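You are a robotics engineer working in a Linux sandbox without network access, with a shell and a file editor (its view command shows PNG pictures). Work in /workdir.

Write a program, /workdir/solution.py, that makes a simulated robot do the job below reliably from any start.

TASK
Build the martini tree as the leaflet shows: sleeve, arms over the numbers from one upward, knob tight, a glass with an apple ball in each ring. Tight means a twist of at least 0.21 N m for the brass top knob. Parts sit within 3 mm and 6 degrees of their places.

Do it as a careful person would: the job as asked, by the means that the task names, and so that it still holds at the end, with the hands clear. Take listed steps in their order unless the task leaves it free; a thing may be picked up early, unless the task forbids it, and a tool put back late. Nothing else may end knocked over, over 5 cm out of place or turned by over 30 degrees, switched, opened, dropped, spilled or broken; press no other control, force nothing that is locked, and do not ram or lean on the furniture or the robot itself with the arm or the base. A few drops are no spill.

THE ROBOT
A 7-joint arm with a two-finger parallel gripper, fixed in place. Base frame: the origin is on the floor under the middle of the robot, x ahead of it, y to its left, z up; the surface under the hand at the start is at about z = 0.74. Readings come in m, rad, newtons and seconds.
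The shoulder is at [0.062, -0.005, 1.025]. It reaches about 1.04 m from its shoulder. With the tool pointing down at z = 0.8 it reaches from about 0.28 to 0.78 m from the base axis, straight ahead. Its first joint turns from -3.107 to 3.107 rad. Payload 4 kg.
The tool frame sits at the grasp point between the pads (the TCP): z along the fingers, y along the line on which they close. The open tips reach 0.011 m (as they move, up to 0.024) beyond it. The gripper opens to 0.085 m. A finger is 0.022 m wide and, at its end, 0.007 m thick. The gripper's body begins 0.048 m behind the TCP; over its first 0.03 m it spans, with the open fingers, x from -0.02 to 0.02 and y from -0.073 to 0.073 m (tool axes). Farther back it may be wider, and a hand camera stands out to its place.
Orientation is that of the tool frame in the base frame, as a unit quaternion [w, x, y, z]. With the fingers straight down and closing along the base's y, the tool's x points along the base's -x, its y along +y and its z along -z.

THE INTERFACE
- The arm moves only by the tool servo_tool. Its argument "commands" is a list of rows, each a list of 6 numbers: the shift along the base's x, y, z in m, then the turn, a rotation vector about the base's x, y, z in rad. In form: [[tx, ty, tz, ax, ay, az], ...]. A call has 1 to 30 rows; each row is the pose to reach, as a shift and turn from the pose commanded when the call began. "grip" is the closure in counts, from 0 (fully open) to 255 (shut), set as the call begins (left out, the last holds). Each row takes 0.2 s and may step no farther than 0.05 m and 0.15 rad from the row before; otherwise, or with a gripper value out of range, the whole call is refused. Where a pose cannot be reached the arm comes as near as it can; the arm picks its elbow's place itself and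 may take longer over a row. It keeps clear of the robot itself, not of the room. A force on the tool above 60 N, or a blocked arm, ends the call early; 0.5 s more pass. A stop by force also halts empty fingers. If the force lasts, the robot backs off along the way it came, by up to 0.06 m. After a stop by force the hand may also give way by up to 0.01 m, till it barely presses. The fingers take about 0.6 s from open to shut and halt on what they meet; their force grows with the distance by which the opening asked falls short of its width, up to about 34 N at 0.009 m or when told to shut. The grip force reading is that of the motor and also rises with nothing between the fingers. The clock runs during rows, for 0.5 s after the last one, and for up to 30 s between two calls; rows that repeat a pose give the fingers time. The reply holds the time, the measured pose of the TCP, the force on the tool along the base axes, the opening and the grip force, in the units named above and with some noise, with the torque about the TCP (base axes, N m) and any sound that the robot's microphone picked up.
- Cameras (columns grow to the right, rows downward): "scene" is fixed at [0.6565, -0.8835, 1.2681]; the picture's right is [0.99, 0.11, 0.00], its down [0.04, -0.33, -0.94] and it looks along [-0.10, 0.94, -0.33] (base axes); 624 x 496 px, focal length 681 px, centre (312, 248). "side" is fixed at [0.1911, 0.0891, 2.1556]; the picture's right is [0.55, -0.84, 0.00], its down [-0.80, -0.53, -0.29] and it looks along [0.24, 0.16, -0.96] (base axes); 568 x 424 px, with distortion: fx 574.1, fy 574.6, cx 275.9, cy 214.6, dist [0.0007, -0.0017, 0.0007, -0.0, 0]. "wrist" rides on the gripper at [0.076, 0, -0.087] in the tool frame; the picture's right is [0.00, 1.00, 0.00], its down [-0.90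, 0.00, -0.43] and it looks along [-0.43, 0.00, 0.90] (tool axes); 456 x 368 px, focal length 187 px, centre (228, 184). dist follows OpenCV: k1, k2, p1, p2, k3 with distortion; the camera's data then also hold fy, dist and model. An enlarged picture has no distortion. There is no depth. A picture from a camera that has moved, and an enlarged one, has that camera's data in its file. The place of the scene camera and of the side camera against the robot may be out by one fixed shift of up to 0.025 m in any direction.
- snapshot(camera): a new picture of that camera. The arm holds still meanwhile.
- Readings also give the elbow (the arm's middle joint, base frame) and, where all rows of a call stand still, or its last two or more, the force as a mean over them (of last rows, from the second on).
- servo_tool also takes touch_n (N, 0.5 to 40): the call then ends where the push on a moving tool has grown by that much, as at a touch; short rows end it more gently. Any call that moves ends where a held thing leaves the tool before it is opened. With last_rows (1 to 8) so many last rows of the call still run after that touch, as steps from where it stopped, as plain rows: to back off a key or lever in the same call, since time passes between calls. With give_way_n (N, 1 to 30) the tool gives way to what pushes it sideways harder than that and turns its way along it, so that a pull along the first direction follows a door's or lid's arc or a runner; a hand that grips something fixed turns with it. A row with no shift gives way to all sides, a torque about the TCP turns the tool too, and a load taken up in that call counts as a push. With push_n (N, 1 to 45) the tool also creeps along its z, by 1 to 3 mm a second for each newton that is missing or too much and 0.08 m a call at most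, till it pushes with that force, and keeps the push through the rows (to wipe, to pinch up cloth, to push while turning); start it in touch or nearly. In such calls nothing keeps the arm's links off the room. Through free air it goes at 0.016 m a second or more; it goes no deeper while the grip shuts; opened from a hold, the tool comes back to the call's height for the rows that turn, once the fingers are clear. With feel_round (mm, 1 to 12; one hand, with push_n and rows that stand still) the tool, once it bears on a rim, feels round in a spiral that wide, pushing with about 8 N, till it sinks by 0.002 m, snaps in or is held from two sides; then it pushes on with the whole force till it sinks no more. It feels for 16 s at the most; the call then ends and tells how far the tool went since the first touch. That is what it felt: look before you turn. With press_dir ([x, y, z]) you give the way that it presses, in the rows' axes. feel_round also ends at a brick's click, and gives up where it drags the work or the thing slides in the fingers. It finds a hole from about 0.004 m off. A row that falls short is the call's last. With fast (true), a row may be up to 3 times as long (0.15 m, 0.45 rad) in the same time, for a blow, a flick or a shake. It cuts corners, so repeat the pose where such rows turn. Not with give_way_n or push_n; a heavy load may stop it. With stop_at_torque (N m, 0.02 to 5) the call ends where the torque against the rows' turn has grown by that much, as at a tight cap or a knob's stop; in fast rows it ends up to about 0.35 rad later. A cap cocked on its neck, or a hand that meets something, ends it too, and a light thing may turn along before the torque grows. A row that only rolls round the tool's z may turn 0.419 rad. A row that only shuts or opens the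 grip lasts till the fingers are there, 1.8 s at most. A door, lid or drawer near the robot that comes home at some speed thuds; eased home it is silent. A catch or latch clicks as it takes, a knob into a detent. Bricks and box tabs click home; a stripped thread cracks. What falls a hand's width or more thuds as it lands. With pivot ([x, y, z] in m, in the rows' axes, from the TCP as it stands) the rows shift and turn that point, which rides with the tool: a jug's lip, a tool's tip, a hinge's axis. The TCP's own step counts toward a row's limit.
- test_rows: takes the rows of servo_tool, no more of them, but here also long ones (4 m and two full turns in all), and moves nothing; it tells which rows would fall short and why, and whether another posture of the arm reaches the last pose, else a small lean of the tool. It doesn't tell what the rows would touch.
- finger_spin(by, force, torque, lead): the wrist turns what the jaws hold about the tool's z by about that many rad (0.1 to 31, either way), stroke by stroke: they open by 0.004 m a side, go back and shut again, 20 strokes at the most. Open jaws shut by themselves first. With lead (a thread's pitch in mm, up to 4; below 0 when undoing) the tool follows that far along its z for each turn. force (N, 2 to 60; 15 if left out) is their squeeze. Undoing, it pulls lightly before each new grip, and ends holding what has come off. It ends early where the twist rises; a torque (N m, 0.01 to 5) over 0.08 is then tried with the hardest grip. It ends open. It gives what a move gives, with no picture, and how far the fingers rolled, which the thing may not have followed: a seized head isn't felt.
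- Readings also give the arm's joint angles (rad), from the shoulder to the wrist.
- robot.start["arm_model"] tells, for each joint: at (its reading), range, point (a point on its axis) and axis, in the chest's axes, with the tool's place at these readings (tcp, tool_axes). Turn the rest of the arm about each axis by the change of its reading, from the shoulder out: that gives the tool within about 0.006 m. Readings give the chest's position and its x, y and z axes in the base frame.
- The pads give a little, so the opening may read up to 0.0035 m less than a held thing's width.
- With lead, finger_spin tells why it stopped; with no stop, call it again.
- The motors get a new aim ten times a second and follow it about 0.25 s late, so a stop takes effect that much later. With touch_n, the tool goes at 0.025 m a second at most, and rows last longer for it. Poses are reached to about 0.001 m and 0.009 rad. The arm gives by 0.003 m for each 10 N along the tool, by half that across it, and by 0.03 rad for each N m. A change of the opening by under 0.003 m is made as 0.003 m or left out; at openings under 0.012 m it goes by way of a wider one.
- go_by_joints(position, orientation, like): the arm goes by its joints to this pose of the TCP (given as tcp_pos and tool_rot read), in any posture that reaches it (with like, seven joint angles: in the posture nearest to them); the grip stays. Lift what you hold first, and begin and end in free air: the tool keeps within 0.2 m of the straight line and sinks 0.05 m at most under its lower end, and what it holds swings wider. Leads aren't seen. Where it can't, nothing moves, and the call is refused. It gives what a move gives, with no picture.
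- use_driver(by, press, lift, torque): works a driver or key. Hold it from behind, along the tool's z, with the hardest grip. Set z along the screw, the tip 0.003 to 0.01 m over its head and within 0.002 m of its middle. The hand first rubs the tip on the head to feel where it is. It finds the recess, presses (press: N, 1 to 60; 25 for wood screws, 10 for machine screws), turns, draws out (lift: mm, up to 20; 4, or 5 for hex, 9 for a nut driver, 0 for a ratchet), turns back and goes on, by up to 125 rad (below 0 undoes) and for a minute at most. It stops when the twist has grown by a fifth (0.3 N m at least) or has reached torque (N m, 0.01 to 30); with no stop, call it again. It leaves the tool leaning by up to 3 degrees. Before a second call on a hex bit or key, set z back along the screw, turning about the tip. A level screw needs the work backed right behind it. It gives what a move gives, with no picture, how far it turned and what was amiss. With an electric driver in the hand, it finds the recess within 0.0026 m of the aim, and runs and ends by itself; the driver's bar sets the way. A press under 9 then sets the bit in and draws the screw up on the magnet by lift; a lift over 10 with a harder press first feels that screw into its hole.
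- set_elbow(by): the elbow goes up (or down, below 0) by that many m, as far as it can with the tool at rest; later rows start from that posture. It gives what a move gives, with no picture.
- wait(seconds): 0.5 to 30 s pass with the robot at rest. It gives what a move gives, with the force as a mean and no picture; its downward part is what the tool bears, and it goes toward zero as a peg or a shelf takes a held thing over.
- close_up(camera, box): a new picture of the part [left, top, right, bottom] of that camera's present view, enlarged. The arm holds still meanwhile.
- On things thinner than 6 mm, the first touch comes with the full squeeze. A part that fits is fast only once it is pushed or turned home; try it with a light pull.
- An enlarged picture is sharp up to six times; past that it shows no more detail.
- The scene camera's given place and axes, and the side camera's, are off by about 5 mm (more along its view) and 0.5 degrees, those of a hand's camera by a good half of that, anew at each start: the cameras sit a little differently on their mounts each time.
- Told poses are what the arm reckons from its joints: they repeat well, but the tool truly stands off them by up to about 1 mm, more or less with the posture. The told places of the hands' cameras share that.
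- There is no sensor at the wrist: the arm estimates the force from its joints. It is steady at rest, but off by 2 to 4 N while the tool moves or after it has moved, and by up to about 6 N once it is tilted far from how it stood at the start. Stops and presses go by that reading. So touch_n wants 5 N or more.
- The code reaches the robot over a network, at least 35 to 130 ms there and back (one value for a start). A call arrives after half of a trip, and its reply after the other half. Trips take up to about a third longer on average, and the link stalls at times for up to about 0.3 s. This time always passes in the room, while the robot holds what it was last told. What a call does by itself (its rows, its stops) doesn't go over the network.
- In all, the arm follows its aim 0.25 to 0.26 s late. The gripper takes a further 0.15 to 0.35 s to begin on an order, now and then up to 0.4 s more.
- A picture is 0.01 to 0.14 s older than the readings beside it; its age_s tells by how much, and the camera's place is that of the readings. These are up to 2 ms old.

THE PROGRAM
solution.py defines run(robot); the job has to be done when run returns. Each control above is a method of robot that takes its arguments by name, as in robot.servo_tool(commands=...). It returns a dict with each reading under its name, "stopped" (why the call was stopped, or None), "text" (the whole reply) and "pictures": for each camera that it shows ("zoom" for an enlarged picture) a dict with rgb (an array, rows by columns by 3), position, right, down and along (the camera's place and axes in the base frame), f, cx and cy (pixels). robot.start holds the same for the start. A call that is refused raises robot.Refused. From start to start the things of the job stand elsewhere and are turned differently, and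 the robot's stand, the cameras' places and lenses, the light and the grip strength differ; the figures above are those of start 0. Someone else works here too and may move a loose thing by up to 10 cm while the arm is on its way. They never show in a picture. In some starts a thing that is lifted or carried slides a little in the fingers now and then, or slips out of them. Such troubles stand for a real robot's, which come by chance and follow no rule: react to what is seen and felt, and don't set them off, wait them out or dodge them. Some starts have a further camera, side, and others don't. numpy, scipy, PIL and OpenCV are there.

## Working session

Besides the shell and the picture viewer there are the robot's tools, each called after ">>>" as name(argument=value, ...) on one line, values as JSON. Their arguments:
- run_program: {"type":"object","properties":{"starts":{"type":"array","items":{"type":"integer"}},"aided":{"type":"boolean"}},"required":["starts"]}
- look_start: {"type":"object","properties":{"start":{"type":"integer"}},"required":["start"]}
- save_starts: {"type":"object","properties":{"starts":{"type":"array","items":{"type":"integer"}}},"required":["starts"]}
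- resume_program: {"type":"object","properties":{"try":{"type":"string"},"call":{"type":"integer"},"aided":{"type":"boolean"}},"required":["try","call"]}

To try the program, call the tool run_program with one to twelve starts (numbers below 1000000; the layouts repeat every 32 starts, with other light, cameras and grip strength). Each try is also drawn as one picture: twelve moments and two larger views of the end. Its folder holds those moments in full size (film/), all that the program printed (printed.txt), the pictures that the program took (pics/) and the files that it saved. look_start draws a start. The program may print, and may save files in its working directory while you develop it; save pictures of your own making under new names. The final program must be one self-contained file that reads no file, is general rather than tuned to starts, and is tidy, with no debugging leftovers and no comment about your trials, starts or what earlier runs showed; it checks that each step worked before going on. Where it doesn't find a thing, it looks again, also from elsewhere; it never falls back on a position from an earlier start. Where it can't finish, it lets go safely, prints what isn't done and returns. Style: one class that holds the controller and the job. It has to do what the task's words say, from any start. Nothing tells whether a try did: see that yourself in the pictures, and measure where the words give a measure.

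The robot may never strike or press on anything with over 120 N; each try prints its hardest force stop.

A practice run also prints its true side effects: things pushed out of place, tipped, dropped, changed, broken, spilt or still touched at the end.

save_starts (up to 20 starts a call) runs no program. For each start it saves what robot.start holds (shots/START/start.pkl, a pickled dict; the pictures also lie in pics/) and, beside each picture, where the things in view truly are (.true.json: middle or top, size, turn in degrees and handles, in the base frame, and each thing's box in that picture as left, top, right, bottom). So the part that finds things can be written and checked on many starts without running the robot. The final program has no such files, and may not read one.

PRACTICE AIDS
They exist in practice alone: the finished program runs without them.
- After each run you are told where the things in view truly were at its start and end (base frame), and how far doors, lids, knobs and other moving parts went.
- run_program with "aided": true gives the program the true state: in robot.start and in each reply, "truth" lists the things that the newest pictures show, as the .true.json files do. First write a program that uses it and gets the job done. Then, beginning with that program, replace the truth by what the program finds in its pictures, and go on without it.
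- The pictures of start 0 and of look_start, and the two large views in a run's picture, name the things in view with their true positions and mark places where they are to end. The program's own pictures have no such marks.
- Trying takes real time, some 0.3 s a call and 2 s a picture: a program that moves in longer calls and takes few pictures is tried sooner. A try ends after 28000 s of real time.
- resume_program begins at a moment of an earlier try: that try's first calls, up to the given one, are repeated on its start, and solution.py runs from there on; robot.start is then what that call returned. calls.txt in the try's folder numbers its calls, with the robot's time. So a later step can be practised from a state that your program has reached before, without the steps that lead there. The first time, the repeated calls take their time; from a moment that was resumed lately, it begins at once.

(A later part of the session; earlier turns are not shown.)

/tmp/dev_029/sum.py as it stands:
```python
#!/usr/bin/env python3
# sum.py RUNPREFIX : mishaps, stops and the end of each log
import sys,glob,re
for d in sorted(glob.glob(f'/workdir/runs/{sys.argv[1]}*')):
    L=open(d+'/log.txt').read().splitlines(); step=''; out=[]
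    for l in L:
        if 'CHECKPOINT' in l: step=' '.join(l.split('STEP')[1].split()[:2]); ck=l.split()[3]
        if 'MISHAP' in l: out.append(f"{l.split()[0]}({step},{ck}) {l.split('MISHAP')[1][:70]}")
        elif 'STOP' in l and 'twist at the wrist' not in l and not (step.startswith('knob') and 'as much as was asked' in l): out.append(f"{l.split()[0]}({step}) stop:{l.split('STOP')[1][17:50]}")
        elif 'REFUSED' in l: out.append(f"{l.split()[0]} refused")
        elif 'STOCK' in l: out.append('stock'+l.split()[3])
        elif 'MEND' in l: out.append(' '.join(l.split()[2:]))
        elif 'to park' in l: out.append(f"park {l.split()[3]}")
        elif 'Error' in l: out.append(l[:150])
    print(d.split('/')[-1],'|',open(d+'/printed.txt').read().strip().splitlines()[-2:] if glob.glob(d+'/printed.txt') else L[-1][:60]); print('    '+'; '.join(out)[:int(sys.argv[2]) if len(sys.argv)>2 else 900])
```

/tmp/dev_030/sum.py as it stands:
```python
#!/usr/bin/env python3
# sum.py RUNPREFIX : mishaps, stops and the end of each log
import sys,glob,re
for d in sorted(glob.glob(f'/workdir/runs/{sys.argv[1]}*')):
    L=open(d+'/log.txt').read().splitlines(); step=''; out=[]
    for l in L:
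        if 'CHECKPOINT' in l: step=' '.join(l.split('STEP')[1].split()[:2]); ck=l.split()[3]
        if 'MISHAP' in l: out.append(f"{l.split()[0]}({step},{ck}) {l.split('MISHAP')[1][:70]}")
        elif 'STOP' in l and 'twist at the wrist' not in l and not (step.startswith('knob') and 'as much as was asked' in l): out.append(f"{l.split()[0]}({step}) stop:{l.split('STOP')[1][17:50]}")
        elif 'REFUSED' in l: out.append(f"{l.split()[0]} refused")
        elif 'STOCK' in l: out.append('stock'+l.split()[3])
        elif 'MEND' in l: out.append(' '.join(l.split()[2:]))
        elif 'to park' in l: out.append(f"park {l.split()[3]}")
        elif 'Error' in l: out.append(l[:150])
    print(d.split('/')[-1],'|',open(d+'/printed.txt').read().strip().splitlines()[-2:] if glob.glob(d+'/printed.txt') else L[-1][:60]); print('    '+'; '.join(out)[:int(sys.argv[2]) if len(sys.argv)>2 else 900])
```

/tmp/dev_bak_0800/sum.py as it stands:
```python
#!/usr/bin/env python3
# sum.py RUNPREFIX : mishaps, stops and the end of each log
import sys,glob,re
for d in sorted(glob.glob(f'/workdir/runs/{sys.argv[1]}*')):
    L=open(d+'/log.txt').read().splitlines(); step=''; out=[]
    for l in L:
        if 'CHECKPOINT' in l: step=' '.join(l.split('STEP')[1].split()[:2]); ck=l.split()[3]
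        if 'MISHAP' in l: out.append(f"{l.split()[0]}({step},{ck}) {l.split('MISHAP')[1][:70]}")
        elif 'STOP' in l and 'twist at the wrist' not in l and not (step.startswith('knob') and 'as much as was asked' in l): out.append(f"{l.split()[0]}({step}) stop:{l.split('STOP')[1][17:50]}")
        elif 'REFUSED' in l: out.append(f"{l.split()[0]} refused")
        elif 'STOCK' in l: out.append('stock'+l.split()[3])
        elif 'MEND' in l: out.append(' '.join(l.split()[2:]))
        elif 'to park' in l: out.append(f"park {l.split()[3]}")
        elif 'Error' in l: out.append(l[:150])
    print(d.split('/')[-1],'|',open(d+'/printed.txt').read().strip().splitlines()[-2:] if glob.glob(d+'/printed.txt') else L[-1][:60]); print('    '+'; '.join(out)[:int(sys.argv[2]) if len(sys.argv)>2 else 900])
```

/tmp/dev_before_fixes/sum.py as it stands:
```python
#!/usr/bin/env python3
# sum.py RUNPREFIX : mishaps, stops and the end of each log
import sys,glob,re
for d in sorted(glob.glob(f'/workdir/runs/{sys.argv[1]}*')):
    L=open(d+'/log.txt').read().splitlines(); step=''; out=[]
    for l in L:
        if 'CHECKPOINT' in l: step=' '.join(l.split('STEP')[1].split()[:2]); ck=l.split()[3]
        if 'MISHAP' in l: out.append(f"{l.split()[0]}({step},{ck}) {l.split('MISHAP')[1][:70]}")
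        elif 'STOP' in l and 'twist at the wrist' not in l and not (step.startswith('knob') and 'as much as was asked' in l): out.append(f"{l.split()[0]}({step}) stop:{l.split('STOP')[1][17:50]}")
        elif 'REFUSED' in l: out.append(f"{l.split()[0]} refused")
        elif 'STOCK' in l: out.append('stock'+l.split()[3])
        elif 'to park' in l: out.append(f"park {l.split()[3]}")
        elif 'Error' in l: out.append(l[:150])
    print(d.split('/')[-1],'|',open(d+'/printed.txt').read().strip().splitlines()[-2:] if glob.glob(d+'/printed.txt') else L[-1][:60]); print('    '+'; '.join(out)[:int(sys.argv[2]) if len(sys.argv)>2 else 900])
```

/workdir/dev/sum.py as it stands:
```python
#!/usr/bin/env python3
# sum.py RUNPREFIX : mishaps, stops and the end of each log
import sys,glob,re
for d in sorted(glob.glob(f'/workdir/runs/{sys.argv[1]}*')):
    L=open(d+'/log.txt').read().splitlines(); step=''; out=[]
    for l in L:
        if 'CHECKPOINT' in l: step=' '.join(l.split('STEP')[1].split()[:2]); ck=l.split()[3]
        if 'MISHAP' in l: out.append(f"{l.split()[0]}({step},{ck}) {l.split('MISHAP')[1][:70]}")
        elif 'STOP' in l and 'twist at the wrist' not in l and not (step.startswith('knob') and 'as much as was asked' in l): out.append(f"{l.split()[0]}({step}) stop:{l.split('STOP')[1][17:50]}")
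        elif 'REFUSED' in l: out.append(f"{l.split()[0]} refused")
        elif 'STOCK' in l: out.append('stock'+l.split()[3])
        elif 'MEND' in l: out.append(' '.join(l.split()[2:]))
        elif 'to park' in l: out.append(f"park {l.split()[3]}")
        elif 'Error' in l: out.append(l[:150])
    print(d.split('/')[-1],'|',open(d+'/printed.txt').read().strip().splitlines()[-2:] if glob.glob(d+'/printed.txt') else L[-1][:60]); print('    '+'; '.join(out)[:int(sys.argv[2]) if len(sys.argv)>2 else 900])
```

>>> run_program(starts=[32,37,41,46,49,56,59,34,45,63,36,53])

```text
start 32: the program ran to its end; ended at 1152 s after 662 calls; force stops 0; side effects: none; picture: runs/040_start32/film.png
truly, at the start (base frame, m): martini tree base middle [0.484, 0.395, 0.858], turned -18.0 degrees; long brass sleeve middle [0.357, 0.507, 0.783], turned -107.0 degrees; brass tree arm middle [0.197, 0.457, 0.762], turned 142.0 degrees; tasting glass middle [0.725, 0.288, 0.79], turned -49.0 degrees; apple ball middle [0.625, 0.02, 0.759], turned 128.0 degrees; brass tree arm middle [0.235, 0.506, 0.762], turned 142.0 degrees; tasting glass middle [0.662, 0.232, 0.79], turned -49.0 degrees; apple ball middle [0.669, 0.098, 0.762], turned 29.0 degrees; brass tree arm middle [0.273, 0.555, 0.762], turned 142.0 degrees; tasting glass middle [0.598, 0.176, 0.79], turned -49.0 degrees; apple ball middle [0.524, 0.148, 0.759], turned 39.0 degrees; brass tree arm middle [0.312, 0.604, 0.762], turned 142.0 degrees; tasting glass middle [0.825, 0.225, 0.79], turned 10.0 degrees; apple ball middle [0.567, 0.112, 0.759], turned -59.0 degrees; brass tree arm middle [0.343, 0.674, 0.762], turned 151.0 degrees; tasting glass middle [0.721, 0.164, 0.79], turned -49.0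 degrees
truly, at the end (base frame, m): martini tree base middle [0.484, 0.395, 0.858], turned -18.0 degrees; long brass sleeve middle [0.484, 0.395, 0.789], turned -108.0 degrees; brass tree arm middle [0.522, 0.367, 0.866], turned -36.0 degrees; tasting glass middle [0.458, 0.476, 0.884], turned -118.0 degrees; apple ball middle [0.458, 0.476, 0.907], turned 151.0 degrees; brass tree arm middle [0.437, 0.395, 0.95], turned 180.0 degrees; tasting glass middle [0.552, 0.345, 0.828], turned -51.0 degrees; apple ball middle [0.457, 0.315, 0.823], turned -47.0 degrees; brass tree arm middle [0.522, 0.423, 0.894], turned 36.0 degrees; tasting glass middle [0.457, 0.315, 0.8], turned 27.0 degrees; apple ball middle [0.399, 0.395, 0.936], turned 69.0 degrees; brass tree arm middle [0.47, 0.44, 0.922], turned 107.0 degrees; tasting glass middle [0.399, 0.395, 0.913], turned -22.0 degrees; apple ball middle [0.553, 0.445, 0.88], turned 53.0 degrees; brass tree arm middle [0.469, 0.35, 0.838], turned -108.0 degrees; tasting glass middle [0.553, 0.446, 0.857], turned 7.0 degrees
The martini tree is built.
real 1563 cpu 198 calls 660

start 37: the program ran to its end; ended at 1227 s after 675 calls; force stops 0; side effects: none; picture: runs/040_start37/film.png
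truly, at the start (base frame, m): martini tree base middle [0.37, 0.397, 0.858], turned 172.0 degrees; long brass sleeve middle [0.172, 0.467, 0.783], turned -69.0 degrees; brass tree arm middle [0.038, 0.507, 0.762], turned 123.0 degrees; tasting glass middle [0.582, 0.292, 0.79], turned -48.0 degrees; apple ball middle [0.519, 0.135, 0.759], turned 96.0 degrees; brass tree arm middle [0.09, 0.541, 0.762], turned 123.0 degrees; tasting glass middle [0.519, 0.234, 0.79], turned -48.0 degrees; apple ball middle [0.458, 0.085, 0.759], turned -49.0 degrees; brass tree arm middle [0.142, 0.575, 0.762], turned 123.0 degrees; tasting glass middle [0.456, 0.177, 0.79], turned -48.0 degrees; apple ball middle [0.495, 0.061, 0.759], turned -20.0 degrees; brass tree arm middle [0.194, 0.609, 0.762], turned 123.0 degrees; tasting glass middle [0.756, 0.284, 0.782], turned 144.0 degrees; apple ball middle [0.44, 0.002, 0.751], turned 30.0 degrees; brass tree arm middle [0.245, 0.643, 0.762], turned 123.0 degrees; tasting glass middle [0.58, 0.168, 0.79], turned -48.0 degrees
truly, at the end (base frame, m): martini tree base middle [0.37, 0.397, 0.858], turned 172.0 degrees; long brass sleeve middle [0.37, 0.397, 0.789], turned -134.0 degrees; brass tree arm middle [0.392, 0.355, 0.922], turned -62.0 degrees; tasting glass middle [0.41, 0.322, 0.885], turned -54.0 degrees; apple ball middle [0.382, 0.481, 0.823], turned 143.0 degrees; brass tree arm middle [0.416, 0.405, 0.95], turned 10.0 degrees; tasting glass middle [0.311, 0.336, 0.857], turned 37.0 degrees; apple ball middle [0.409, 0.322, 0.908], turned 15.0 degrees; brass tree arm middle [0.327, 0.418, 0.866], turned 154.0 degrees; tasting glass middle [0.382, 0.481, 0.8], turned 6.0 degrees; apple ball middle [0.311, 0.336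, 0.88], turned 48.0 degrees; brass tree arm middle [0.337, 0.363, 0.894], turned -134.0 degrees; tasting glass middle [0.454, 0.412, 0.913], turned 104.0 degrees; apple ball middle [0.294, 0.435, 0.852], turned 86.0 degrees; brass tree arm middle [0.377, 0.444, 0.838], turned 82.0 degrees; tasting glass middle [0.294, 0.435, 0.829], turned -18.0 degrees
The martini tree is built.
real 1661 cpu 200 calls 674

start 41: the program ran to its end; ended at 1398 s after 800 calls; force stops 0; side effects: none; picture: runs/040_start41/film.png
truly, at the start (base frame, m): martini tree base middle [0.429, 0.441, 0.858], turned 156.0 degrees; long brass sleeve middle [0.307, 0.531, 0.783], turned -33.0 degrees; brass tree arm middle [0.119, 0.49, 0.762], turned 135.0 degrees; tasting glass middle [0.692, 0.29, 0.79], turned -14.0 degrees; apple ball middle [0.482, 0.143, 0.759], turned -43.0 degrees; brass tree arm middle [0.163, 0.534, 0.762], turned 135.0 degrees; tasting glass middle [0.597, 0.252, 0.79], turned -43.0 degrees; apple ball middle [0.589, 0.131, 0.759], turned -131.0 degrees; brass tree arm middle [0.207, 0.578, 0.762], turned 135.0 degrees; tasting glass middle [0.539, 0.189, 0.79], turned -43.0 degrees; apple ball middle [0.549, 0.004, 0.751], turned -96.0 degrees; brass tree arm middle [0.251, 0.622, 0.762], turned 135.0 degrees; tasting glass middle [0.783, 0.168, 0.763], turned 41.0 degrees; apple ball middle [0.618, 0.159, 0.759], turned -162.0 degrees; brass tree arm middle [0.354, 0.697, 0.759], turned 59.0 degrees; tasting glass middle [0.695, 0.095, 0.763], turned 23.0 degrees
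truly, at the end (base frame, m): martini tree base middle [0.397, 0.374, 0.858], turned 156.0 degrees; long brass sleeve middle [0.397, 0.374, 0.789], turned -78.0 degrees; brass tree arm middle [0.444, 0.369, 0.95], turned -6.0 degrees; tasting glass middle [0.324, 0.332, 0.857], turned -24.0 degrees; apple ball middle [0.433, 0.451, 0.824], turned -2.0 degrees; brass tree arm middle [0.407, 0.327, 0.922], turned -79.0 degrees; tasting glass middle [0.433, 0.451, 0.801], turned -118.0 degrees; apple ball middle [0.335, 0.431, 0.852], turned -68.0 degrees; brass tree arm middle [0.356, 0.35, 0.894], turned -151.0 degrees; tasting glass middle [0.335, 0.431, 0.829], turned -46.0 degrees; apple ball middle [0.482, 0.364, 0.935], turned -51.0 degrees; brass tree arm middle [0.362, 0.406, 0.866], turned 138.0 degrees; tasting glass middle [0.482, 0.364, 0.912], turned 159.0 degrees; apple ball middle [0.324, 0.332, 0.88], turned -109.0 degrees; brass tree arm middle [0.417, 0.417, 0.838], turned 66.0 degrees; tasting glass middle [0.414, 0.291, 0.885], turned 141.0 degrees
Trying again: the base has been moved.
The martini tree is built.
real 1805 cpu 245 calls 799

start 46: the program ran to its end; ended at 1349 s after 824 calls; force stops 0; side effects: none; picture: runs/040_start46/film.png
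truly, at the start (base frame, m): martini tree base middle [0.541, 0.234, 0.858], turned -36.0 degrees; long brass sleeve middle [0.472, 0.419, 0.754], turned -21.0 degrees; brass tree arm middle [0.137, 0.342, 0.762], turned 169.0 degrees; tasting glass middle [0.714, 0.163, 0.79], turned -45.0 degrees; apple ball middle [0.535, -0.002, 0.759], turned -45.0 degrees; brass tree arm middle [0.227, 0.398, 0.762], turned 137.0 degrees; tasting glass middle [0.654, 0.103, 0.79], turned -45.0 degrees; apple ball middle [0.574, -0.041, 0.759], turned -45.0 degrees; brass tree arm middle [0.27, 0.444, 0.762], turned 137.0 degrees; tasting glass middle [0.594, 0.042, 0.79], turned -45.0 degrees; apple ball middle [0.65, -0.054, 0.759], turned -137.0 degrees; brass tree arm middle [0.312, 0.489, 0.762], turned 137.0 degrees; tasting glass middle [0.871, 0.172, 0.782], turned 32.0 degrees; apple ball middle [0.624, -0.02, 0.759], turned -45.0 degrees; brass tree arm middle [0.356, 0.607, 0.759], turned 116.0 degrees; tasting glass middle [0.818, 0.013, 0.763], turned -117.0 degrees
truly, at the end (base frame, m): martini tree base middle [0.541, 0.234, 0.858], turned -36.0 degrees; long brass sleeve middle [0.541, 0.234, 0.789], turned 90.0 degrees; brass tree arm middle [0.541, 0.281, 0.922], turned 90.0 degrees; tasting glass middle [0.622, 0.261, 0.857], turned -73.0 degrees; apple ball middle [0.622, 0.261, 0.88], turned -34.0 degrees; brass tree arm middle [0.513, 0.195, 0.838], turned -126.0 degrees; tasting glass middle [0.591, 0.166, 0.829], turned -54.0 degrees; apple ball middle [0.591, 0.166, 0.852], turned 1.0 degrees; brass tree arm middle [0.586, 0.249, 0.894], turned 18.0 degrees; tasting glass middle [0.491, 0.165, 0.801], turned 52.0 degrees; apple ball middle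 [0.541, 0.318, 0.908], turned -93.0 degrees; brass tree arm middle [0.569, 0.196, 0.866], turned -54.0 degrees; tasting glass middle [0.541, 0.318, 0.885], turned -32.0 degrees; apple ball middle [0.491, 0.165, 0.824], turned -87.0 degrees; brass tree arm middle [0.496, 0.248, 0.95], turned 162.0 degrees; tasting glass middle [0.461, 0.26, 0.913], turned -134.0 degrees
Trying again: stopped in row 8: the held thing left the tool.
Trying again: the glass does not go in.
The martini tree is built.
real 1806 cpu 235 calls 820

start 49: the program ran to its end; ended at 1593 s after 908 calls; force stops 0; side effects: none; picture: runs/040_start49/film.png
truly, at the start (base frame, m): martini tree base middle [0.523, 0.239, 0.858], turned 140.0 degrees; long brass sleeve middle [0.384, 0.343, 0.754], turned -134.0 degrees; brass tree arm middle [0.171, 0.348, 0.762], turned 140.0 degrees; tasting glass middle [0.818, 0.199, 0.782], turned 170.0 degrees; apple ball middle [0.531, 0.018, 0.759], turned -7.0 degrees; brass tree arm middle [0.211, 0.395, 0.762], turned 140.0 degrees; tasting glass middle [0.638, 0.098, 0.79], turned -43.0 degrees; apple ball middle [0.564, -0.048, 0.759], turned -43.0 degrees; brass tree arm middle [0.251, 0.442, 0.762], turned 140.0 degrees; tasting glass middle [0.581, 0.036, 0.79], turned -43.0 degrees; apple ball middle [0.675, -0.018, 0.759], turned -153.0 degrees; brass tree arm middle [0.291, 0.49, 0.762], turned 140.0 degrees; tasting glass middle [0.777, -0.017, 0.763], turned 44.0 degrees; apple ball middle [0.613, -0.025, 0.759], turned -43.0 degrees; brass tree arm middle [0.368, 0.586, 0.759], turned 174.0 degrees; tasting glass middle [0.704, 0.037, 0.79], turned -43.0 degrees
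truly, at the end (base frame, m): martini tree base middle [0.523, 0.239, 0.858], turned 140.0 degrees; long brass sleeve middle [0.523, 0.239, 0.789], turned 122.0 degrees; brass tree arm middle [0.52, 0.192, 0.922], turned -93.0 degrees; tasting glass middle [0.518, 0.155, 0.884], turned -108.0 degrees; apple ball middle [0.518, 0.155, 0.907], turned 58.0 degrees; brass tree arm middle [0.477, 0.227, 0.894], turned -166.0 degrees; tasting glass middle [0.441, 0.218, 0.857], turned -34.0 degrees; apple ball middle [0.577, 0.305, 0.823], turned 138.0 degrees; brass tree arm middle [0.498, 0.279, 0.866], turned 122.0 degrees; tasting glass middle [0.478, 0.311, 0.828], turned -43.0 degrees; apple ball middle [0.602, 0.208, 0.935], turned -125.0 degrees; brass tree arm middle [0.553, 0.276, 0.838], turned 50.0 degrees; tasting glass middle [0.602, 0.208, 0.912], turned 113.0 degrees; apple ball middle [0.441, 0.218, 0.88], turned -28.0 degrees; brass tree arm middle [0.567, 0.222, 0.95], turned -22.0 degrees; tasting glass middle [0.577, 0.305, 0.8], turned -85.0 degrees
Trying again: the arm does not go in.
Trying again: the arm does not go in.
Trying again: the hand met something over the glass.
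Trying again: the hand met something over the glass.
The martini tree is built.
real 2068 cpu 287 calls 903

start 56: the simulator could not run this start; take another

start 59: the program did not end by itself; ended at 142 s after 108 calls; force stops 0; side effects: none; picture: runs/040_start59/film.png
truly, at the start (base frame, m): martini tree base middle [0.578, 0.254, 0.858], turned 165.0 degrees; long brass sleeve middle [0.479, 0.355, 0.754], turned -140.0 degrees; brass tree arm middle [0.347, 0.222, 0.759], turned -33.0 degrees; tasting glass middle [0.796, 0.15, 0.79], turned -47.0 degrees; apple ball middle [0.622, 0.027, 0.759], turned 153.0 degrees; brass tree arm middle [0.279, 0.39, 0.762], turned 134.0 degrees; tasting glass middle [0.734, 0.092, 0.79], turned -47.0 degrees; apple ball middle [0.708, -0.106, 0.759], turned -159.0 degrees; brass tree arm middle [0.324, 0.432, 0.762], turned 134.0 degrees; tasting glass middle [0.672, 0.033, 0.79], turned -47.0 degrees; apple ball middle [0.639, -0.063, 0.759], turned -119.0 degrees; brass tree arm middle [0.368, 0.475, 0.762], turned 134.0 degrees; tasting glass middle [0.852, -0.043, 0.763], turned -160.0 degrees; apple ball middle [0.7, -0.03, 0.759], turned -47.0 degrees; brass tree arm middle [0.462, 0.619, 0.754], turned 132.0 degrees; tasting glass middle [0.796, 0.026, 0.79], turned -47.0 degrees
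truly, at the end (base frame, m): martini tree base middle [0.578, 0.254, 0.858], turned 165.0 degrees; long brass sleeve middle [0.479, 0.355, 0.754], turned -140.0 degrees; brass tree arm middle [0.347, 0.222, 0.759], turned -33.0 degrees; tasting glass middle [0.796, 0.15, 0.79], turned -47.0 degrees; apple ball middle [0.622, 0.027, 0.759], turned 153.0 degrees; brass tree arm middle [0.279, 0.39, 0.762], turned 134.0 degrees; tasting glass middle [0.734, 0.092, 0.79], turned -47.0 degrees; apple ball middle [0.708, -0.106, 0.759], turned -159.0 degrees; brass tree arm middle [0.324, 0.432, 0.762], turned 134.0 degrees; tasting glass middle [0.672, 0.033, 0.79], turned -47.0 degrees; apple ball middle [0.639, -0.063, 0.759], turned -119.0 degrees; brass tree arm middle [0.368, 0.475, 0.762], turned 134.0 degrees; tasting glass middle [0.852, -0.043, 0.763], turned -160.0 degrees; apple ball middle [0.7, -0.03, 0.759], turned -47.0 degrees; brass tree arm middle [0.462, 0.619, 0.754], turned 132.0 degrees; tasting glass middle [0.796, 0.026, 0.79], turned -47.0 degrees

start 34: the program ran to its end; ended at 1218 s after 714 calls; force stops 0; side effects: none; picture: runs/040_start34/film.png
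truly, at the start (base frame, m): martini tree base middle [0.487, 0.268, 0.858], turned 48.0 degrees; long brass sleeve middle [0.465, 0.462, 0.783], turned 161.0 degrees; brass tree arm middle [0.105, 0.399, 0.762], turned 155.0 degrees; tasting glass middle [0.838, 0.214, 0.782], turned 42.0 degrees; apple ball middle [0.641, -0.009, 0.759], turned 167.0 degrees; brass tree arm middle [0.234, 0.393, 0.762], turned 135.0 degrees; tasting glass middle [0.649, 0.089, 0.79], turned -45.0 degrees; apple ball middle [0.545, -0.029, 0.759], turned 45.0 degrees; brass tree arm middle [0.277, 0.437, 0.762], turned 135.0 degrees; tasting glass middle [0.589, 0.029, 0.79], turned -45.0 degrees; apple ball middle [0.659, -0.089, 0.759], turned 119.0 degrees; brass tree arm middle [0.321, 0.481, 0.762], turned 135.0 degrees; tasting glass middle [0.891, 0.048, 0.763], turned 60.0 degrees; apple ball middle [0.592, -0.043, 0.759], turned 122.0 degrees; brass tree arm middle [0.399, 0.624, 0.754], turned 118.0 degrees; tasting glass middle [0.635, 0.201, 0.763], turned 49.0 degrees
truly, at the end (base frame, m): martini tree base middle [0.487, 0.268, 0.858], turned 48.0 degrees; long brass sleeve middle [0.487, 0.268, 0.789], turned 174.0 degrees; brass tree arm middle [0.522, 0.236, 0.838], turned -42.0 degrees; tasting glass middle [0.549, 0.212, 0.801], turned 141.0 degrees; apple ball middle [0.468, 0.351, 0.879], turned -177.0 degrees; brass tree arm middle [0.476, 0.314, 0.894], turned 102.0 degrees; tasting glass middle [0.56, 0.311, 0.828], turned 15.0 degrees; apple ball middle [0.56, 0.311, 0.851], turned 87.0 degrees; brass tree arm middle [0.467, 0.225, 0.95], turned -114.0 degrees; tasting glass middle [0.468, 0.351, 0.856], turned 147.0 degrees; apple ball middle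 [0.402, 0.277, 0.908], turned 151.0 degrees; brass tree arm middle [0.439, 0.273, 0.922], turned 174.0 degrees; tasting glass middle [0.452, 0.191, 0.913], turned -152.0 degrees; apple ball middle [0.549, 0.211, 0.824], turned 141.0 degrees; brass tree arm middle [0.527, 0.292, 0.866], turned 30.0 degrees; tasting glass middle [0.402, 0.277, 0.885], turned 13.0 degrees
The martini tree is built.
real 1638 cpu 195 calls 711

start 45: the program did not end by itself; ended at 144 s after 107 calls; force stops 0; side effects: none; picture: runs/040_start45/film.png
truly, at the start (base frame, m): martini tree base middle [0.362, 0.417, 0.858], turned 53.0 degrees; long brass sleeve middle [0.233, 0.531, 0.783], turned 1.0 degrees; brass tree arm middle [0.06, 0.414, 0.76], turned -65.0 degrees; tasting glass middle [0.682, 0.315, 0.782], turned 68.0 degrees; apple ball middle [0.483, 0.022, 0.759], turned -106.0 degrees; brass tree arm middle [0.099, 0.525, 0.762], turned 138.0 degrees; tasting glass middle [0.526, 0.226, 0.79], turned -45.0 degrees; apple ball middle [0.476, 0.089, 0.759], turned 94.0 degrees; brass tree arm middle [0.141, 0.571, 0.762], turned 138.0 degrees; tasting glass middle [0.466, 0.165, 0.79], turned -45.0 degrees; apple ball middle [0.49, 0.071, 0.759], turned 150.0 degrees; brass tree arm middle [0.182, 0.617, 0.762], turned 138.0 degrees; tasting glass middle [0.78, 0.273, 0.782], turned -58.0 degrees; apple ball middle [0.524, 0.054, 0.759], turned 137.0 degrees; brass tree arm middle [0.22, 0.763, 0.754], turned 134.0 degrees; tasting glass middle [0.59, 0.162, 0.79], turned -45.0 degrees
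truly, at the end (base frame, m): martini tree base middle [0.362, 0.417, 0.858], turned 53.0 degrees; long brass sleeve middle [0.233, 0.531, 0.783], turned 1.0 degrees; brass tree arm middle [0.06, 0.414, 0.76], turned -65.0 degrees; tasting glass middle [0.682, 0.315, 0.782], turned 68.0 degrees; apple ball middle [0.483, 0.022, 0.759], turned -106.0 degrees; brass tree arm middle [0.099, 0.525, 0.762], turned 138.0 degrees; tasting glass middle [0.526, 0.226, 0.79], turned -45.0 degrees; apple ball middle [0.476, 0.089, 0.759], turned 94.0 degrees; brass tree arm middle [0.141, 0.571, 0.762], turned 138.0 degrees; tasting glass middle [0.466, 0.165, 0.79], turned -45.0 degrees; apple ball middle [0.49, 0.071, 0.759], turned 150.0 degrees; brass tree arm middle [0.182, 0.617, 0.762], turned 138.0 degrees; tasting glass middle [0.78, 0.273, 0.782], turned -58.0 degrees; apple ball middle [0.524, 0.054, 0.759], turned 137.0 degrees; brass tree arm middle [0.22, 0.763, 0.754], turned 134.0 degrees; tasting glass middle [0.59, 0.162, 0.79], turned -45.0 degrees

start 63: the program did not end by itself; ended at 139 s after 110 calls; force stops 0; side effects: none; picture: runs/040_start63/film.png
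truly, at the start (base frame, m): martini tree base middle [0.513, 0.307, 0.858], turned -180.0 degrees; long brass sleeve middle [0.455, 0.48, 0.754], turned 45.0 degrees; brass tree arm middle [0.249, 0.328, 0.762], turned -135.0 degrees; tasting glass middle [0.716, 0.249, 0.79], turned -45.0 degrees; apple ball middle [0.52, 0.046, 0.751], turned 81.0 degrees; brass tree arm middle [0.223, 0.472, 0.762], turned 136.0 degrees; tasting glass middle [0.656, 0.188, 0.79], turned -45.0 degrees; apple ball middle [0.578, 0.044, 0.759], turned -45.0 degrees; brass tree arm middle [0.266, 0.517, 0.762], turned 136.0 degrees; tasting glass middle [0.597, 0.128, 0.79], turned -45.0 degrees; apple ball middle [0.622, -0.026, 0.759], turned 115.0 degrees; brass tree arm middle [0.309, 0.562, 0.762], turned 136.0 degrees; tasting glass middle [0.849, 0.158, 0.782], turned 134.0 degrees; apple ball middle [0.594, 0.002, 0.759], turned -27.0 degrees; brass tree arm middle [0.352, 0.606, 0.762], turned 136.0 degrees; tasting glass middle [0.72, 0.125, 0.79], turned -45.0 degrees
truly, at the end (base frame, m): martini tree base middle [0.513, 0.307, 0.858], turned -180.0 degrees; long brass sleeve middle [0.455, 0.48, 0.754], turned 45.0 degrees; brass tree arm middle [0.249, 0.328, 0.762], turned -135.0 degrees; tasting glass middle [0.716, 0.249, 0.79], turned -45.0 degrees; apple ball middle [0.52, 0.046, 0.751], turned 81.0 degrees; brass tree arm middle [0.223, 0.472, 0.762], turned 136.0 degrees; tasting glass middle [0.656, 0.188, 0.79], turned -45.0 degrees; apple ball middle [0.578, 0.044, 0.759], turned -45.0 degrees; brass tree arm middle [0.266, 0.517, 0.762], turned 136.0 degrees; tasting glass middle [0.597, 0.128, 0.79], turned -45.0 degrees; apple ball middle [0.622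, -0.026, 0.759], turned 115.0 degrees; brass tree arm middle [0.309, 0.562, 0.762], turned 136.0 degrees; tasting glass middle [0.849, 0.158, 0.782], turned 134.0 degrees; apple ball middle [0.594, 0.002, 0.759], turned -27.0 degrees; brass tree arm middle [0.352, 0.606, 0.762], turned 136.0 degrees; tasting glass middle [0.72, 0.125, 0.79], turned -45.0 degrees

start 36: the program ran to its end; ended at 3019 s after 2149 calls; force stops 0; side effects: none; picture: runs/040_start36/film.png
truly, at the start (base frame, m): martini tree base middle [0.495, -0.014, 0.858], turned 132.0 degrees; long brass sleeve middle [0.443, 0.156, 0.783], turned 135.0 degrees; brass tree arm middle [0.297, 0.23, 0.762], turned -119.0 degrees; tasting glass middle [0.668, -0.334, 0.782], turned -169.0 degrees; apple ball middle [0.323, -0.169, 0.751], turned -21.0 degrees; brass tree arm middle [0.393, 0.263, 0.762], turned 90.0 degrees; tasting glass middle [0.502, -0.158, 0.763], turned 177.0 degrees; apple ball middle [0.328, -0.366, 0.759], turned -149.0 degrees; brass tree arm middle [0.455, 0.263, 0.762], turned 90.0 degrees; tasting glass middle [0.4, -0.24, 0.79], turned -90.0 degrees; apple ball middle [0.273, -0.302, 0.751], turned -82.0 degrees; brass tree arm middle [0.517, 0.263, 0.762], turned 90.0 degrees; tasting glass middle [0.57, -0.33, 0.79], turned -90.0 degrees; apple ball middle [0.377, -0.305, 0.759], turned -90.0 degrees; brass tree arm middle [0.629, 0.284, 0.76], turned 123.0 degrees; tasting glass middle [0.485, -0.33, 0.79], turned -90.0 degrees
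truly, at the end (base frame, m): martini tree base middle [0.495, -0.014, 0.858], turned 132.0 degrees; long brass sleeve middle [0.495, -0.014, 0.789], turned 114.0 degrees; brass tree arm middle [0.448, -0.019, 0.894], turned -174.0 degrees; tasting glass middle [0.668, -0.334, 0.782], turned -169.0 degrees; apple ball middle [0.323, -0.169, 0.751], turned -21.0 degrees; brass tree arm middle [0.536, -0.038, 0.949], turned -30.0 degrees; tasting glass middle [0.325, 0.415, 0.782], turned -96.0 degrees; apple ball middle [0.328, -0.366, 0.759], turned -149.0 degrees; brass tree arm middle [0.485, -0.061, 0.922], turned -102.0 degrees; tasting glass middle [0.4, -0.24, 0.79], turned -90.0 degrees; apple ball middle [0.273, -0.302, 0.751], turned -82.0 degrees; brass tree arm middle [0.53, 0.017, 0.838], turned 42.0 degrees; tasting glass middle [0.57, -0.33, 0.79], turned -90.0 degrees; apple ball middle [0.377, -0.305, 0.759], turned -90.0 degrees; brass tree arm middle [0.476, 0.029, 0.866], turned 114.0 degrees; tasting glass middle [0.485, -0.33, 0.79], turned -90.0 degrees
Trying again: the knob is not where it was let go.
Trying again: the fingers did not close on the knob.
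Trying again: the knob is not where it was.
Trying again: the knob is not where it was.
Trying again: the knob is not where it was.
Trying again: the knob is not where it was.
Trying again: the knob is not where it was.
Trying again: the knob is not where it was.
Trying again: the knob is not where it was.
Trying again: the knob is not where it was.
Trying again: the knob is not where it was.
Trying again: the knob is not where it was.
Trying again: the knob is not where it was.
Trying again: the knob is not where it was.
Trying again: the knob is not where it was.
Trying again: the knob is not where it was.
Trying again: the knob is not where it was.
Trying again: the knob is not where it was.
Trying again: the fingers did not close on the knob.
Trying again: the knob is not where it was.
Trying again: the knob is not where it was.
Not done: knob 1, glass 1, glass 2, glass 3, glass 4, glass 5, ball 1, ball 2, ball 3, ball 4, ball 5.
real 3352 cpu 814 calls 2148

start 53: the program ran to its end; ended at 1207 s after 656 calls; force stops 0; side effects: none; picture: runs/040_start53/film.png
truly, at the start (base frame, m): martini tree base middle [0.516, -0.051, 0.858], turned -175.0 degrees; long brass sleeve middle [0.549, 0.093, 0.783], turned -173.0 degrees; brass tree arm middle [0.29, 0.149, 0.76], turned -83.0 degrees; tasting glass middle [0.568, -0.315, 0.79], turned -83.0 degrees; apple ball middle [0.325, -0.335, 0.759], turned -83.0 degrees; brass tree arm middle [0.39, 0.2, 0.762], turned 92.0 degrees; tasting glass middle [0.483, -0.325, 0.79], turned -83.0 degrees; apple ball middle [0.28, -0.419, 0.751], turned 16.0 degrees; brass tree arm middle [0.452, 0.203, 0.762], turned 92.0 degrees; tasting glass middle [0.399, -0.336, 0.79], turned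 -83.0 degrees; apple ball middle [0.384, -0.403, 0.759], turned 39.0 degrees; brass tree arm middle [0.514, 0.206, 0.762], turned 92.0 degrees; tasting glass middle [0.642, -0.4, 0.782], turned 156.0 degrees; apple ball middle [0.429, -0.402, 0.759], turned 45.0 degrees; brass tree arm middle [0.625, 0.229, 0.76], turned 136.0 degrees; tasting glass middle [0.494, -0.415, 0.79], turned -83.0 degrees
truly, at the end (base frame, m): martini tree base middle [0.516, -0.051, 0.858], turned -175.0 degrees; long brass sleeve middle [0.516, -0.052, 0.789], turned 167.0 degrees; brass tree arm middle [0.47, -0.041, 0.866], turned 167.0 degrees; tasting glass middle [0.509, 0.033, 0.8], turned -100.0 degrees; apple ball middle [0.434, -0.033, 0.852], turned -41.0 degrees; brass tree arm middle [0.56, -0.033, 0.95], turned 23.0 degrees; tasting glass middle [0.572, -0.115, 0.885], turned -70.0 degrees; apple ball middle [0.509, 0.033, 0.823], turned -179.0 degrees; brass tree arm middle [0.547, -0.087, 0.922], turned -49.0 degrees; tasting glass middle [0.473, -0.124, 0.857], turned -172.0 degrees; apple ball middle [0.473, -0.124, 0.88], turned 80.0 degrees; brass tree arm middle [0.492, -0.092, 0.894], turned -121.0 degrees; tasting glass middle [0.595, -0.018, 0.913], turned -162.0 degrees; apple ball middle [0.595, -0.018, 0.936], turned 85.0 degrees; brass tree arm middle [0.512, -0.004, 0.838], turned 95.0 degrees; tasting glass middle [0.434, -0.033, 0.829], turned -76.0 degrees
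The martini tree is built.
real 1630 cpu 204 calls 655
```

```bash
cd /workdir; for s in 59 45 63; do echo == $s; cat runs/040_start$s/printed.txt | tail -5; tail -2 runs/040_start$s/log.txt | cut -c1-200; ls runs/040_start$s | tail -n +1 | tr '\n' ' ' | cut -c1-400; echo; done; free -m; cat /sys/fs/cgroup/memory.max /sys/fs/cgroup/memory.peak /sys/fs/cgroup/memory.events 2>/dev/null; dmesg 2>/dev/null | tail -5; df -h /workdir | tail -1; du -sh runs
```

```text
== 59
 102  131.3 WATCH here 0.98 best 0.98 [0 0] 
 103  131.3   go_by_joints [-0.49, 0.3, -1.57, 1.38, 0.6, 1.21, 2.62] off 0.09 -> p[ 487.2  294.1 1230.9] F[-1.2  1.3 -1. ] T[-36. -29. -11.] w85.1/0
calls.txt ck0.pkl ck19.pkl film film.png log.txt pics printed.txt solution.py 

== 45
 101  139.1 WATCH here 1.00 best 1.00 [0 0] 
 102  139.1   go_by_joints [0.2, 0.36, -1.54, 1.72, 1.09, 1.28, 1.7] off 0.07 -> p[ 316.9  430.2 1141.1] F[ 2.1 -2.8  1.4] T[15. 12.  8.] w85.3/0
calls.txt ck0.pkl ck19.pkl film film.png log.txt pics printed.txt solution.py 

== 63
 104  120.2 WATCH here 0.98 best 0.98 [0 0] 
 105  120.2   go_by_joints [0.98, 0.45, -0.0, 0.69, 0.28, 1.6, 2.72] off 0.03 -> p[ 457.6  438.  1263.9] F[ 1.2  0.1 -0.1] T[ 8. 21. -3.] w85.3/0
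calls.txt ck0.pkl ck19.pkl film film.png log.txt pics printed.txt solution.py 

               total        used        free      shared  buff/cache   available
Mem:            3984         393        3326          13         538        3591
Swap:              0           0           0
/dev/vda        252G   13G   69G  16% /
12G	runs
```

```bash
cd /workdir; python dev/sum.py 040 700
```

```text
040_start32 | ['The martini tree is built.', 'real 1563 cpu 198 calls 660']
    stock17; 158 refused
040_start34 | ['The martini tree is built.', 'real 1638 cpu 195 calls 711']
    stock17; park glass; 183 refused; 311 refused; park glass
040_start36 | ['Not done: knob 1, glass 1, glass 2, glass 3, glass 4, glass 5, ball 1, ball 2, ball 3, ball 4, ball 5.', 'real 3352 cpu 814 calls 2148']
    stock17; park glass; park knob; 182(arm 0,ck173)  the knob is not where it was let go; stock16; park knob; 442(knob 0,ck427)  the fingers did not close on the knob; stock11; park knob; 526(knob 0,ck519)  the knob is not where it was; stock11; park knob; 611(knob 0,ck603)  the knob is not where it was; stock11; park knob; 696(knob 0,ck688)  the knob is not where it was; stock11; park knob; 783(knob 0,ck773)  the knob is not where it was; stock11; park knob; 868(knob 0,ck860)  the knob is not where it was; stock11; park knob; 953(knob 0,ck945)  the knob is not where it was; stock11; park knob; 1038(knob 0,ck1030)  the knob is not where it was; stock11; park knob; 1123(knob 0,ck1115)  the knob 
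040_start37 | ['The martini tree is built.', 'real 1661 cpu 200 calls 674']
    stock17
040_start41 | ['The martini tree is built.', 'real 1805 cpu 245 calls 799']
    stock17; 120(sleeve 0,ck114)  the base has been moved; stock17; park glass
040_start45 | []
    
040_start46 | ['The martini tree is built.', 'real 1806 cpu 235 calls 820']
    stock17; 163 refused; 164 refused; 199 refused; 229(arm 2) stop:: the held thing left the tool; t; 229(arm 2,ck216)  stopped in row 8: the held thing left the tool; the commanded pose is; stock14; 577(glass 3) stop:: the force on the tool changed b; 579(glass 3) stop:: the force on the tool changed b; 581(glass 3) stop:: the force on the tool changed b; 583(glass 3) stop:: the force on the tool changed b; 585(glass 3) stop:: the force on the tool changed b; 587(glass 3) stop:: the force on the tool changed b; 589(glass 3) stop:: the force on the tool changed b; 591(glass 3) stop:: the force on the tool changed b; 591(glass 3,ck567)  the glass does not go in; park glass
040_start49 | ['The martini tree is built.', 'real 2068 cpu 287 calls 903']
    stock17; 124 refused; 124 refused; 173(arm 0) stop:: the force on the tool changed b; 176(arm 0) stop:: the force on the tool changed b; 179(arm 0) stop:: the force on the tool changed b; 182(arm 0) stop:: the force on the tool changed b; 185(arm 0) stop:: the force on the tool changed b; 251(arm 2) stop:: the force on the tool changed b; 254(arm 2) stop:: the force on the tool changed b; 257(arm 2) stop:: the force on the tool changed b; 260(arm 2) stop:: the force on the tool changed b; 263(arm 2) stop:: the force on the tool changed b; 266(arm 2) stop:: the force on the tool changed b; 269(arm 2) stop:: the force on the tool changed b; 272(arm 2) stop:: the force on the tool changed b;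 27
040_start53 | ['The martini tree is built.', 'real 1630 cpu 204 calls 655']
    stock17
040_start56 | []
    stock16; stock17; park sleeve; park glass; 419(arm 4) stop:: the force on the tool changed b; 422(arm 4) stop:: the force on the tool changed b; park glass
040_start59 | []
    
040_start63 | []
    
```

```bash
cd /workdir; export OMP_NUM_THREADS=1; dev/lg 040_start36 140 184 150 | grep -v "go_by\|WATCH"; grep STOCK runs/040_start36/log.txt | head -4 | grep -o "k0[^<]*<[0-9]*"; dev/lg 040_start36 427 444 150 | grep -v "go_by\|WATCH"; dev/lg 040_start36 519 530 150 | grep -v "go_by\|WATCH"
```

```text
 142 225.8 SEE 9 glass 0.62 d[ 0.1 -0.4 0.3] r[-1.2 0.2 0.4] at[ 496.8 -199.4 757.7] tilt 83.7
 143 225.8 sv [-14.1 1.2 -53.7 -20.4 -1.3 8.5] {'touch_n': 8} -> p[ 518.2 -109.7 801.9] F[ 0.8 -0.2 0.9] w68.0/0
 145 229.4 SEE 10 glass 0.86 d[-0. -0.1 -0.1] r[ 0.3 -0. -0.2] at[ 496.6 -199.4 757.3] tilt 83.4
 146 229.4 sv [ -6.3 0.9 -24.2 5.1 0.7 -3.6] {'touch_n': 8} -> p[ 511.9 -108.2 777.4] F[1.2 0.6 0.8] w68.0/0
 147 231.7 sv [0. 0. 0. 0. 0. 0.] {'grip': 110} -> p[ 512. -108.1 777.7] F[1.2 0.4 0.5] w55.6/30
 148 233.5 sv [20.4 -2.6 77.4 -2.4 -2.4 1.9] {} -> p[ 532.1 -110.7 854.7] F[ 0.6 1.8 -2.2] w55.6/31
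 149 235.7 SEE 11 glass(held) 0.82 d[-0.1 0.1 -0.3] r[-0.4 0.1 0.3] at[ 516.9 -202. 834.4] tilt 83.8
 149 235.7 CHECKPOINT ck149 STEP arm 0 held glass
 154 245.6 SEE 12 glass(held) 0.87 d[ 0.8 -0.1 -1.1] r[-0.1 -0.3 -0. ] at[326.8 416.4 799.5] tilt 0.3
 155 245.6 sv [ -0.3 -0. -60.5 -0.8 5.9 -2.6] {'touch_n': 6} -> p[333.5 409.5 834.5] F[2.7 1. 4.5] w55.6/31
 156 249.1 sv [0. 0. 0. 0. 0. 0.] {'grip': 51} -> p[333.3 409.4 833.3] F[1.9 2.7 1.5] w68.5/0
 157 250.2 sv [ 43.9 -29.3 46.5 -0.8 1.5 -1.5] {} -> p[377.5 379.7 880.4] F[0.9 2. 0.4] w68.5/0
 158 252.2 SEE 13 glass 0.70 d[-0.7 0.3 -0.4] r[ 0.6 0. -0. ] at[325.4 417. 738.9] tilt 0.5
 158 252.2 CHECKPOINT ck158 STEP arm 0 
 158 252.2 PICK knob at [520.1 76.2 755.9] cost 8.6 lean 120 to park
 163 262.3 sv [0. 0. 0. 0. 0. 0.] {'grip': 150} -> p[549.2 84.4 861.9] F[-0.1 1.7 2. ] w35.1/0
 166 263.5 SEE 14 knob 0.88 d[-0.3 0.1 0.3] r[0.4 0.5 0.7] at[526.3 68.1 770.9] tilt 144.6
 167 263.5 sv [-15.6 -3.3 -52.6 5.3 11.9 5.2] {'touch_n': 8} -> p[533.2 81.1 809.5] F[0.1 2.3 1.4] w35.1/0
 169 267.1 SEE 15 knob 0.80 d[-0.4 -0.3 -0.9] r[ 1.2 0.6 -1.2] at[525.9 67.4 769.8] tilt 143.3
 170 267.1 sv [ -7.1 -2.6 -24.8 26.2 5.7 -8.1] {'touch_n': 8} -> p[526.1 77.8 784.6] F[1.6 1. 0.6] w35.1/0
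 171 269.4 sv [0. 0. 0. 0. 0. 0.] {'grip': 255} -> p[526.8 78.1 786.1] F[2.2 0.7 3.2] w22.0/32
 172 270.8 sv [22.1 4.3 76.7 -0.6 3.9 3.7] {} -> p[548.6 82.9 861.3] F[ 0.5 1.4 -2.1] w22.0/31
 173 273.0 SEE 16 knob(held) 0.61 d[-0.3 1.1 0.4] r[-1. -0.5 1.3] at[547.4 73.6 845.6] tilt 144.3
 173 273.0 CHECKPOINT ck173 STEP arm 0 held knob
 178 279.2 SEE 17 knob(held) 0.58 d[ 0.5 0. -1. ] r[-0.1 -0.1 -0. ] at[455.6 421.1 814.4] tilt 90.2
 179 279.2 sv [ -0.5 -0.4 -60.4 1.9 4.8 -0.2] {'touch_n': 6} -> p[459. 412.6 770.7] F[1.7 2. 0.5] w22.0/31
 180 282.7 sv [0. 0. 0. 0. 0. 0.] {'grip': 150} -> p[459. 412.7 770.8] F[1.5 1.7 0.6] w34.9/0
 181 283.9 sv [ 23.5 -29.4 59. 3.8 2. 0.9] {} -> p[482. 383. 829.6] F[0.5 3.6 0.6] w34.9/0
 182 285.8 SEE 18 knob 0.22 NOT THERE d[0. 0. 0.] r[0. 0. 0.] at[454.9 420.6 753.9] tilt 89.6
 182 285.8 SEE 19 knob 0.22 NOT THERE d[0. 0. 0.] r[0. 0. 0.] at[454.9 420.6 753.9] tilt 89.6
 182 285.8 MISHAP the knob is not where it was let go
 184 287.6 sv [0.3 0. 0.3 0. 0. 0. ] {'touch_n': 20} -> p[481.9 383.1 829.4] F[0.6 3.6 0.8] w34.9/0
 184 288.5 CHECKPOINT ck184 STEP arm 0 
k0.81[520.  76. 756.]<145
k0.58[454. 435. 755.]<85
k0.64[456. 444. 756.]<17
k0.58[458. 439. 757.]<81
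 427 636.3 SEE 62 arm 0.66 d[ 0.8 -0.4 -0.2] r[ 0. -0. 0.9] at[496.9 -13.6 936.1] tilt 0.1
 427 636.3 CHECKPOINT ck427 STEP knob 0 
 427 636.3 PICK knob at [453.9 435.4 755.2] cost 1.3 lean 36 to park
 432 649.3 sv [0. 0. 0. 0. 0. 0.] {'grip': 132} -> p[460.3 419.7 853.1] F[3.9 1.5 1.7] w41.6/0
 435 650.6 SEE 63 knob 0.48 d[-0.2 0.5 -0.2] r[0.2 0.1 0.6] at[448.5 453.1 753.5] tilt 84.9
 436 650.6 sv [ -0.1 0.7 -55.6 4.3 1.3 13.9] {'touch_n': 8} -> p[459.4 420.5 797.3] F[2.2 1.1 1.9] w41.6/0
 438 654.1 SEE 64 knob 0.58 d[-0.6 1.5 -0.5] r[0.3 0. 1. ] at[447.6 454.5 753. ] tilt 85.2
 439 654.1 sv [ -0.1 1.5 -25.6 3.4 4.6 15.4] {'touch_n': 8} -> p[459.6 422.5 771.8] F[4.8 1.7 2.4] w41.6/0
 440 656.2 sv [0. 0. 0. 0. 0. 0.] {'grip': 255} -> p[460.9 422. 774.5] F[2. 0.3 6.9] w22.4/31
 441 657.6 sv [0. 0. 0. 0. 0. 0.] {'grip': 132} -> p[460.8 421.8 774.4] F[1.9 1.8 1.6] w40.7/0
 442 659.0 sv [ 16.6 -50.4 45.1 -1.2 -1. -2.4] {} -> p[476.8 370.9 816.4] F[1.9 1.8 0.8] w40.7/0
 442 661.0 MISHAP the fingers did not close on the knob
 444 662.1 sv [ 1. -0.1 3.4 13.2 1.5 1.5] {'touch_n': 20} -> p[477.3 371.5 819.8] F[1.7 1.5 1.2] w40.7/0
 444 663.1 CHECKPOINT ck444 STEP knob 0 
 519 749.7 STOCK 11 g0.80[ 486. -329. 797.]<0 g0.74[ 401. -239. 797.]<0 g0.74[ 571. -329. 798.]<0 g0.66[326. 416. 789.]<0 g0.57[ 669. -333. 790.]<1 b0
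 519 749.7 CHECKPOINT ck519 STEP knob 0 
 519 749.7 PICK knob at [456.4 443.9 756.2] cost 0.7 lean 24 to park
 523 781.8 sv [0. 0. 0. 0. 0. 0.] {'grip': 132} -> p[455.2 443.1 856. ] F[0.8 1.5 0.3] w40.7/0
 526 782.6 SEE 72 knob 0.33 NOT THERE d[0. 0. 0.] r[0. 0. 0.] at[459. 439.3 739. ] tilt 16.8
 526 782.6 MISHAP the knob is not where it was
 528 784.1 sv [0. 0. 0. 0. 0. 0.] {'touch_n': 20} -> p[455.1 443.1 856. ] F[0.9 1.4 0.3] w40.7/0
 528 785.1 CHECKPOINT ck528 STEP knob 0 
```

```bash
cd /workdir; export OMP_NUM_THREADS=1; grep STOCK runs/040_start36/log.txt | grep -o "k0[^<]*<[0-9]*" | tr '\n' ';'; python dev/see.py 040_start36 17 18 63 64 72 80 88 96
```

```text
k0.81[520.  76. 756.]<145;k0.58[454. 435. 755.]<85;k0.64[456. 444. 756.]<17;k0.58[458. 439. 757.]<81;k0.73[457. 444. 756.]<25;k0.57[458. 440. 756.]<75;k0.62[458. 439. 757.]<81;k0.55[457. 440. 756.]<75;k0.59[458. 439. 759.]<75;k0.68[457. 444. 757.]<26;k0.59[457. 440. 757.]<79;k0.69[457. 444. 756.]<22;k0.68[456. 444. 757.]<22;k0.74[456. 444. 756.]<21;k0.56[458. 440. 755.]<80;k0.57[458. 441. 755.]<79;k0.61[458. 438. 758.]<78;k0.62[456. 444. 756.]<23;k0.57[458. 440. 756.]<74;k0.60[458. 442. 758.]<77;k0.64[457. 443. 756.]<83;k0.62[458. 443. 756.]<83;
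```

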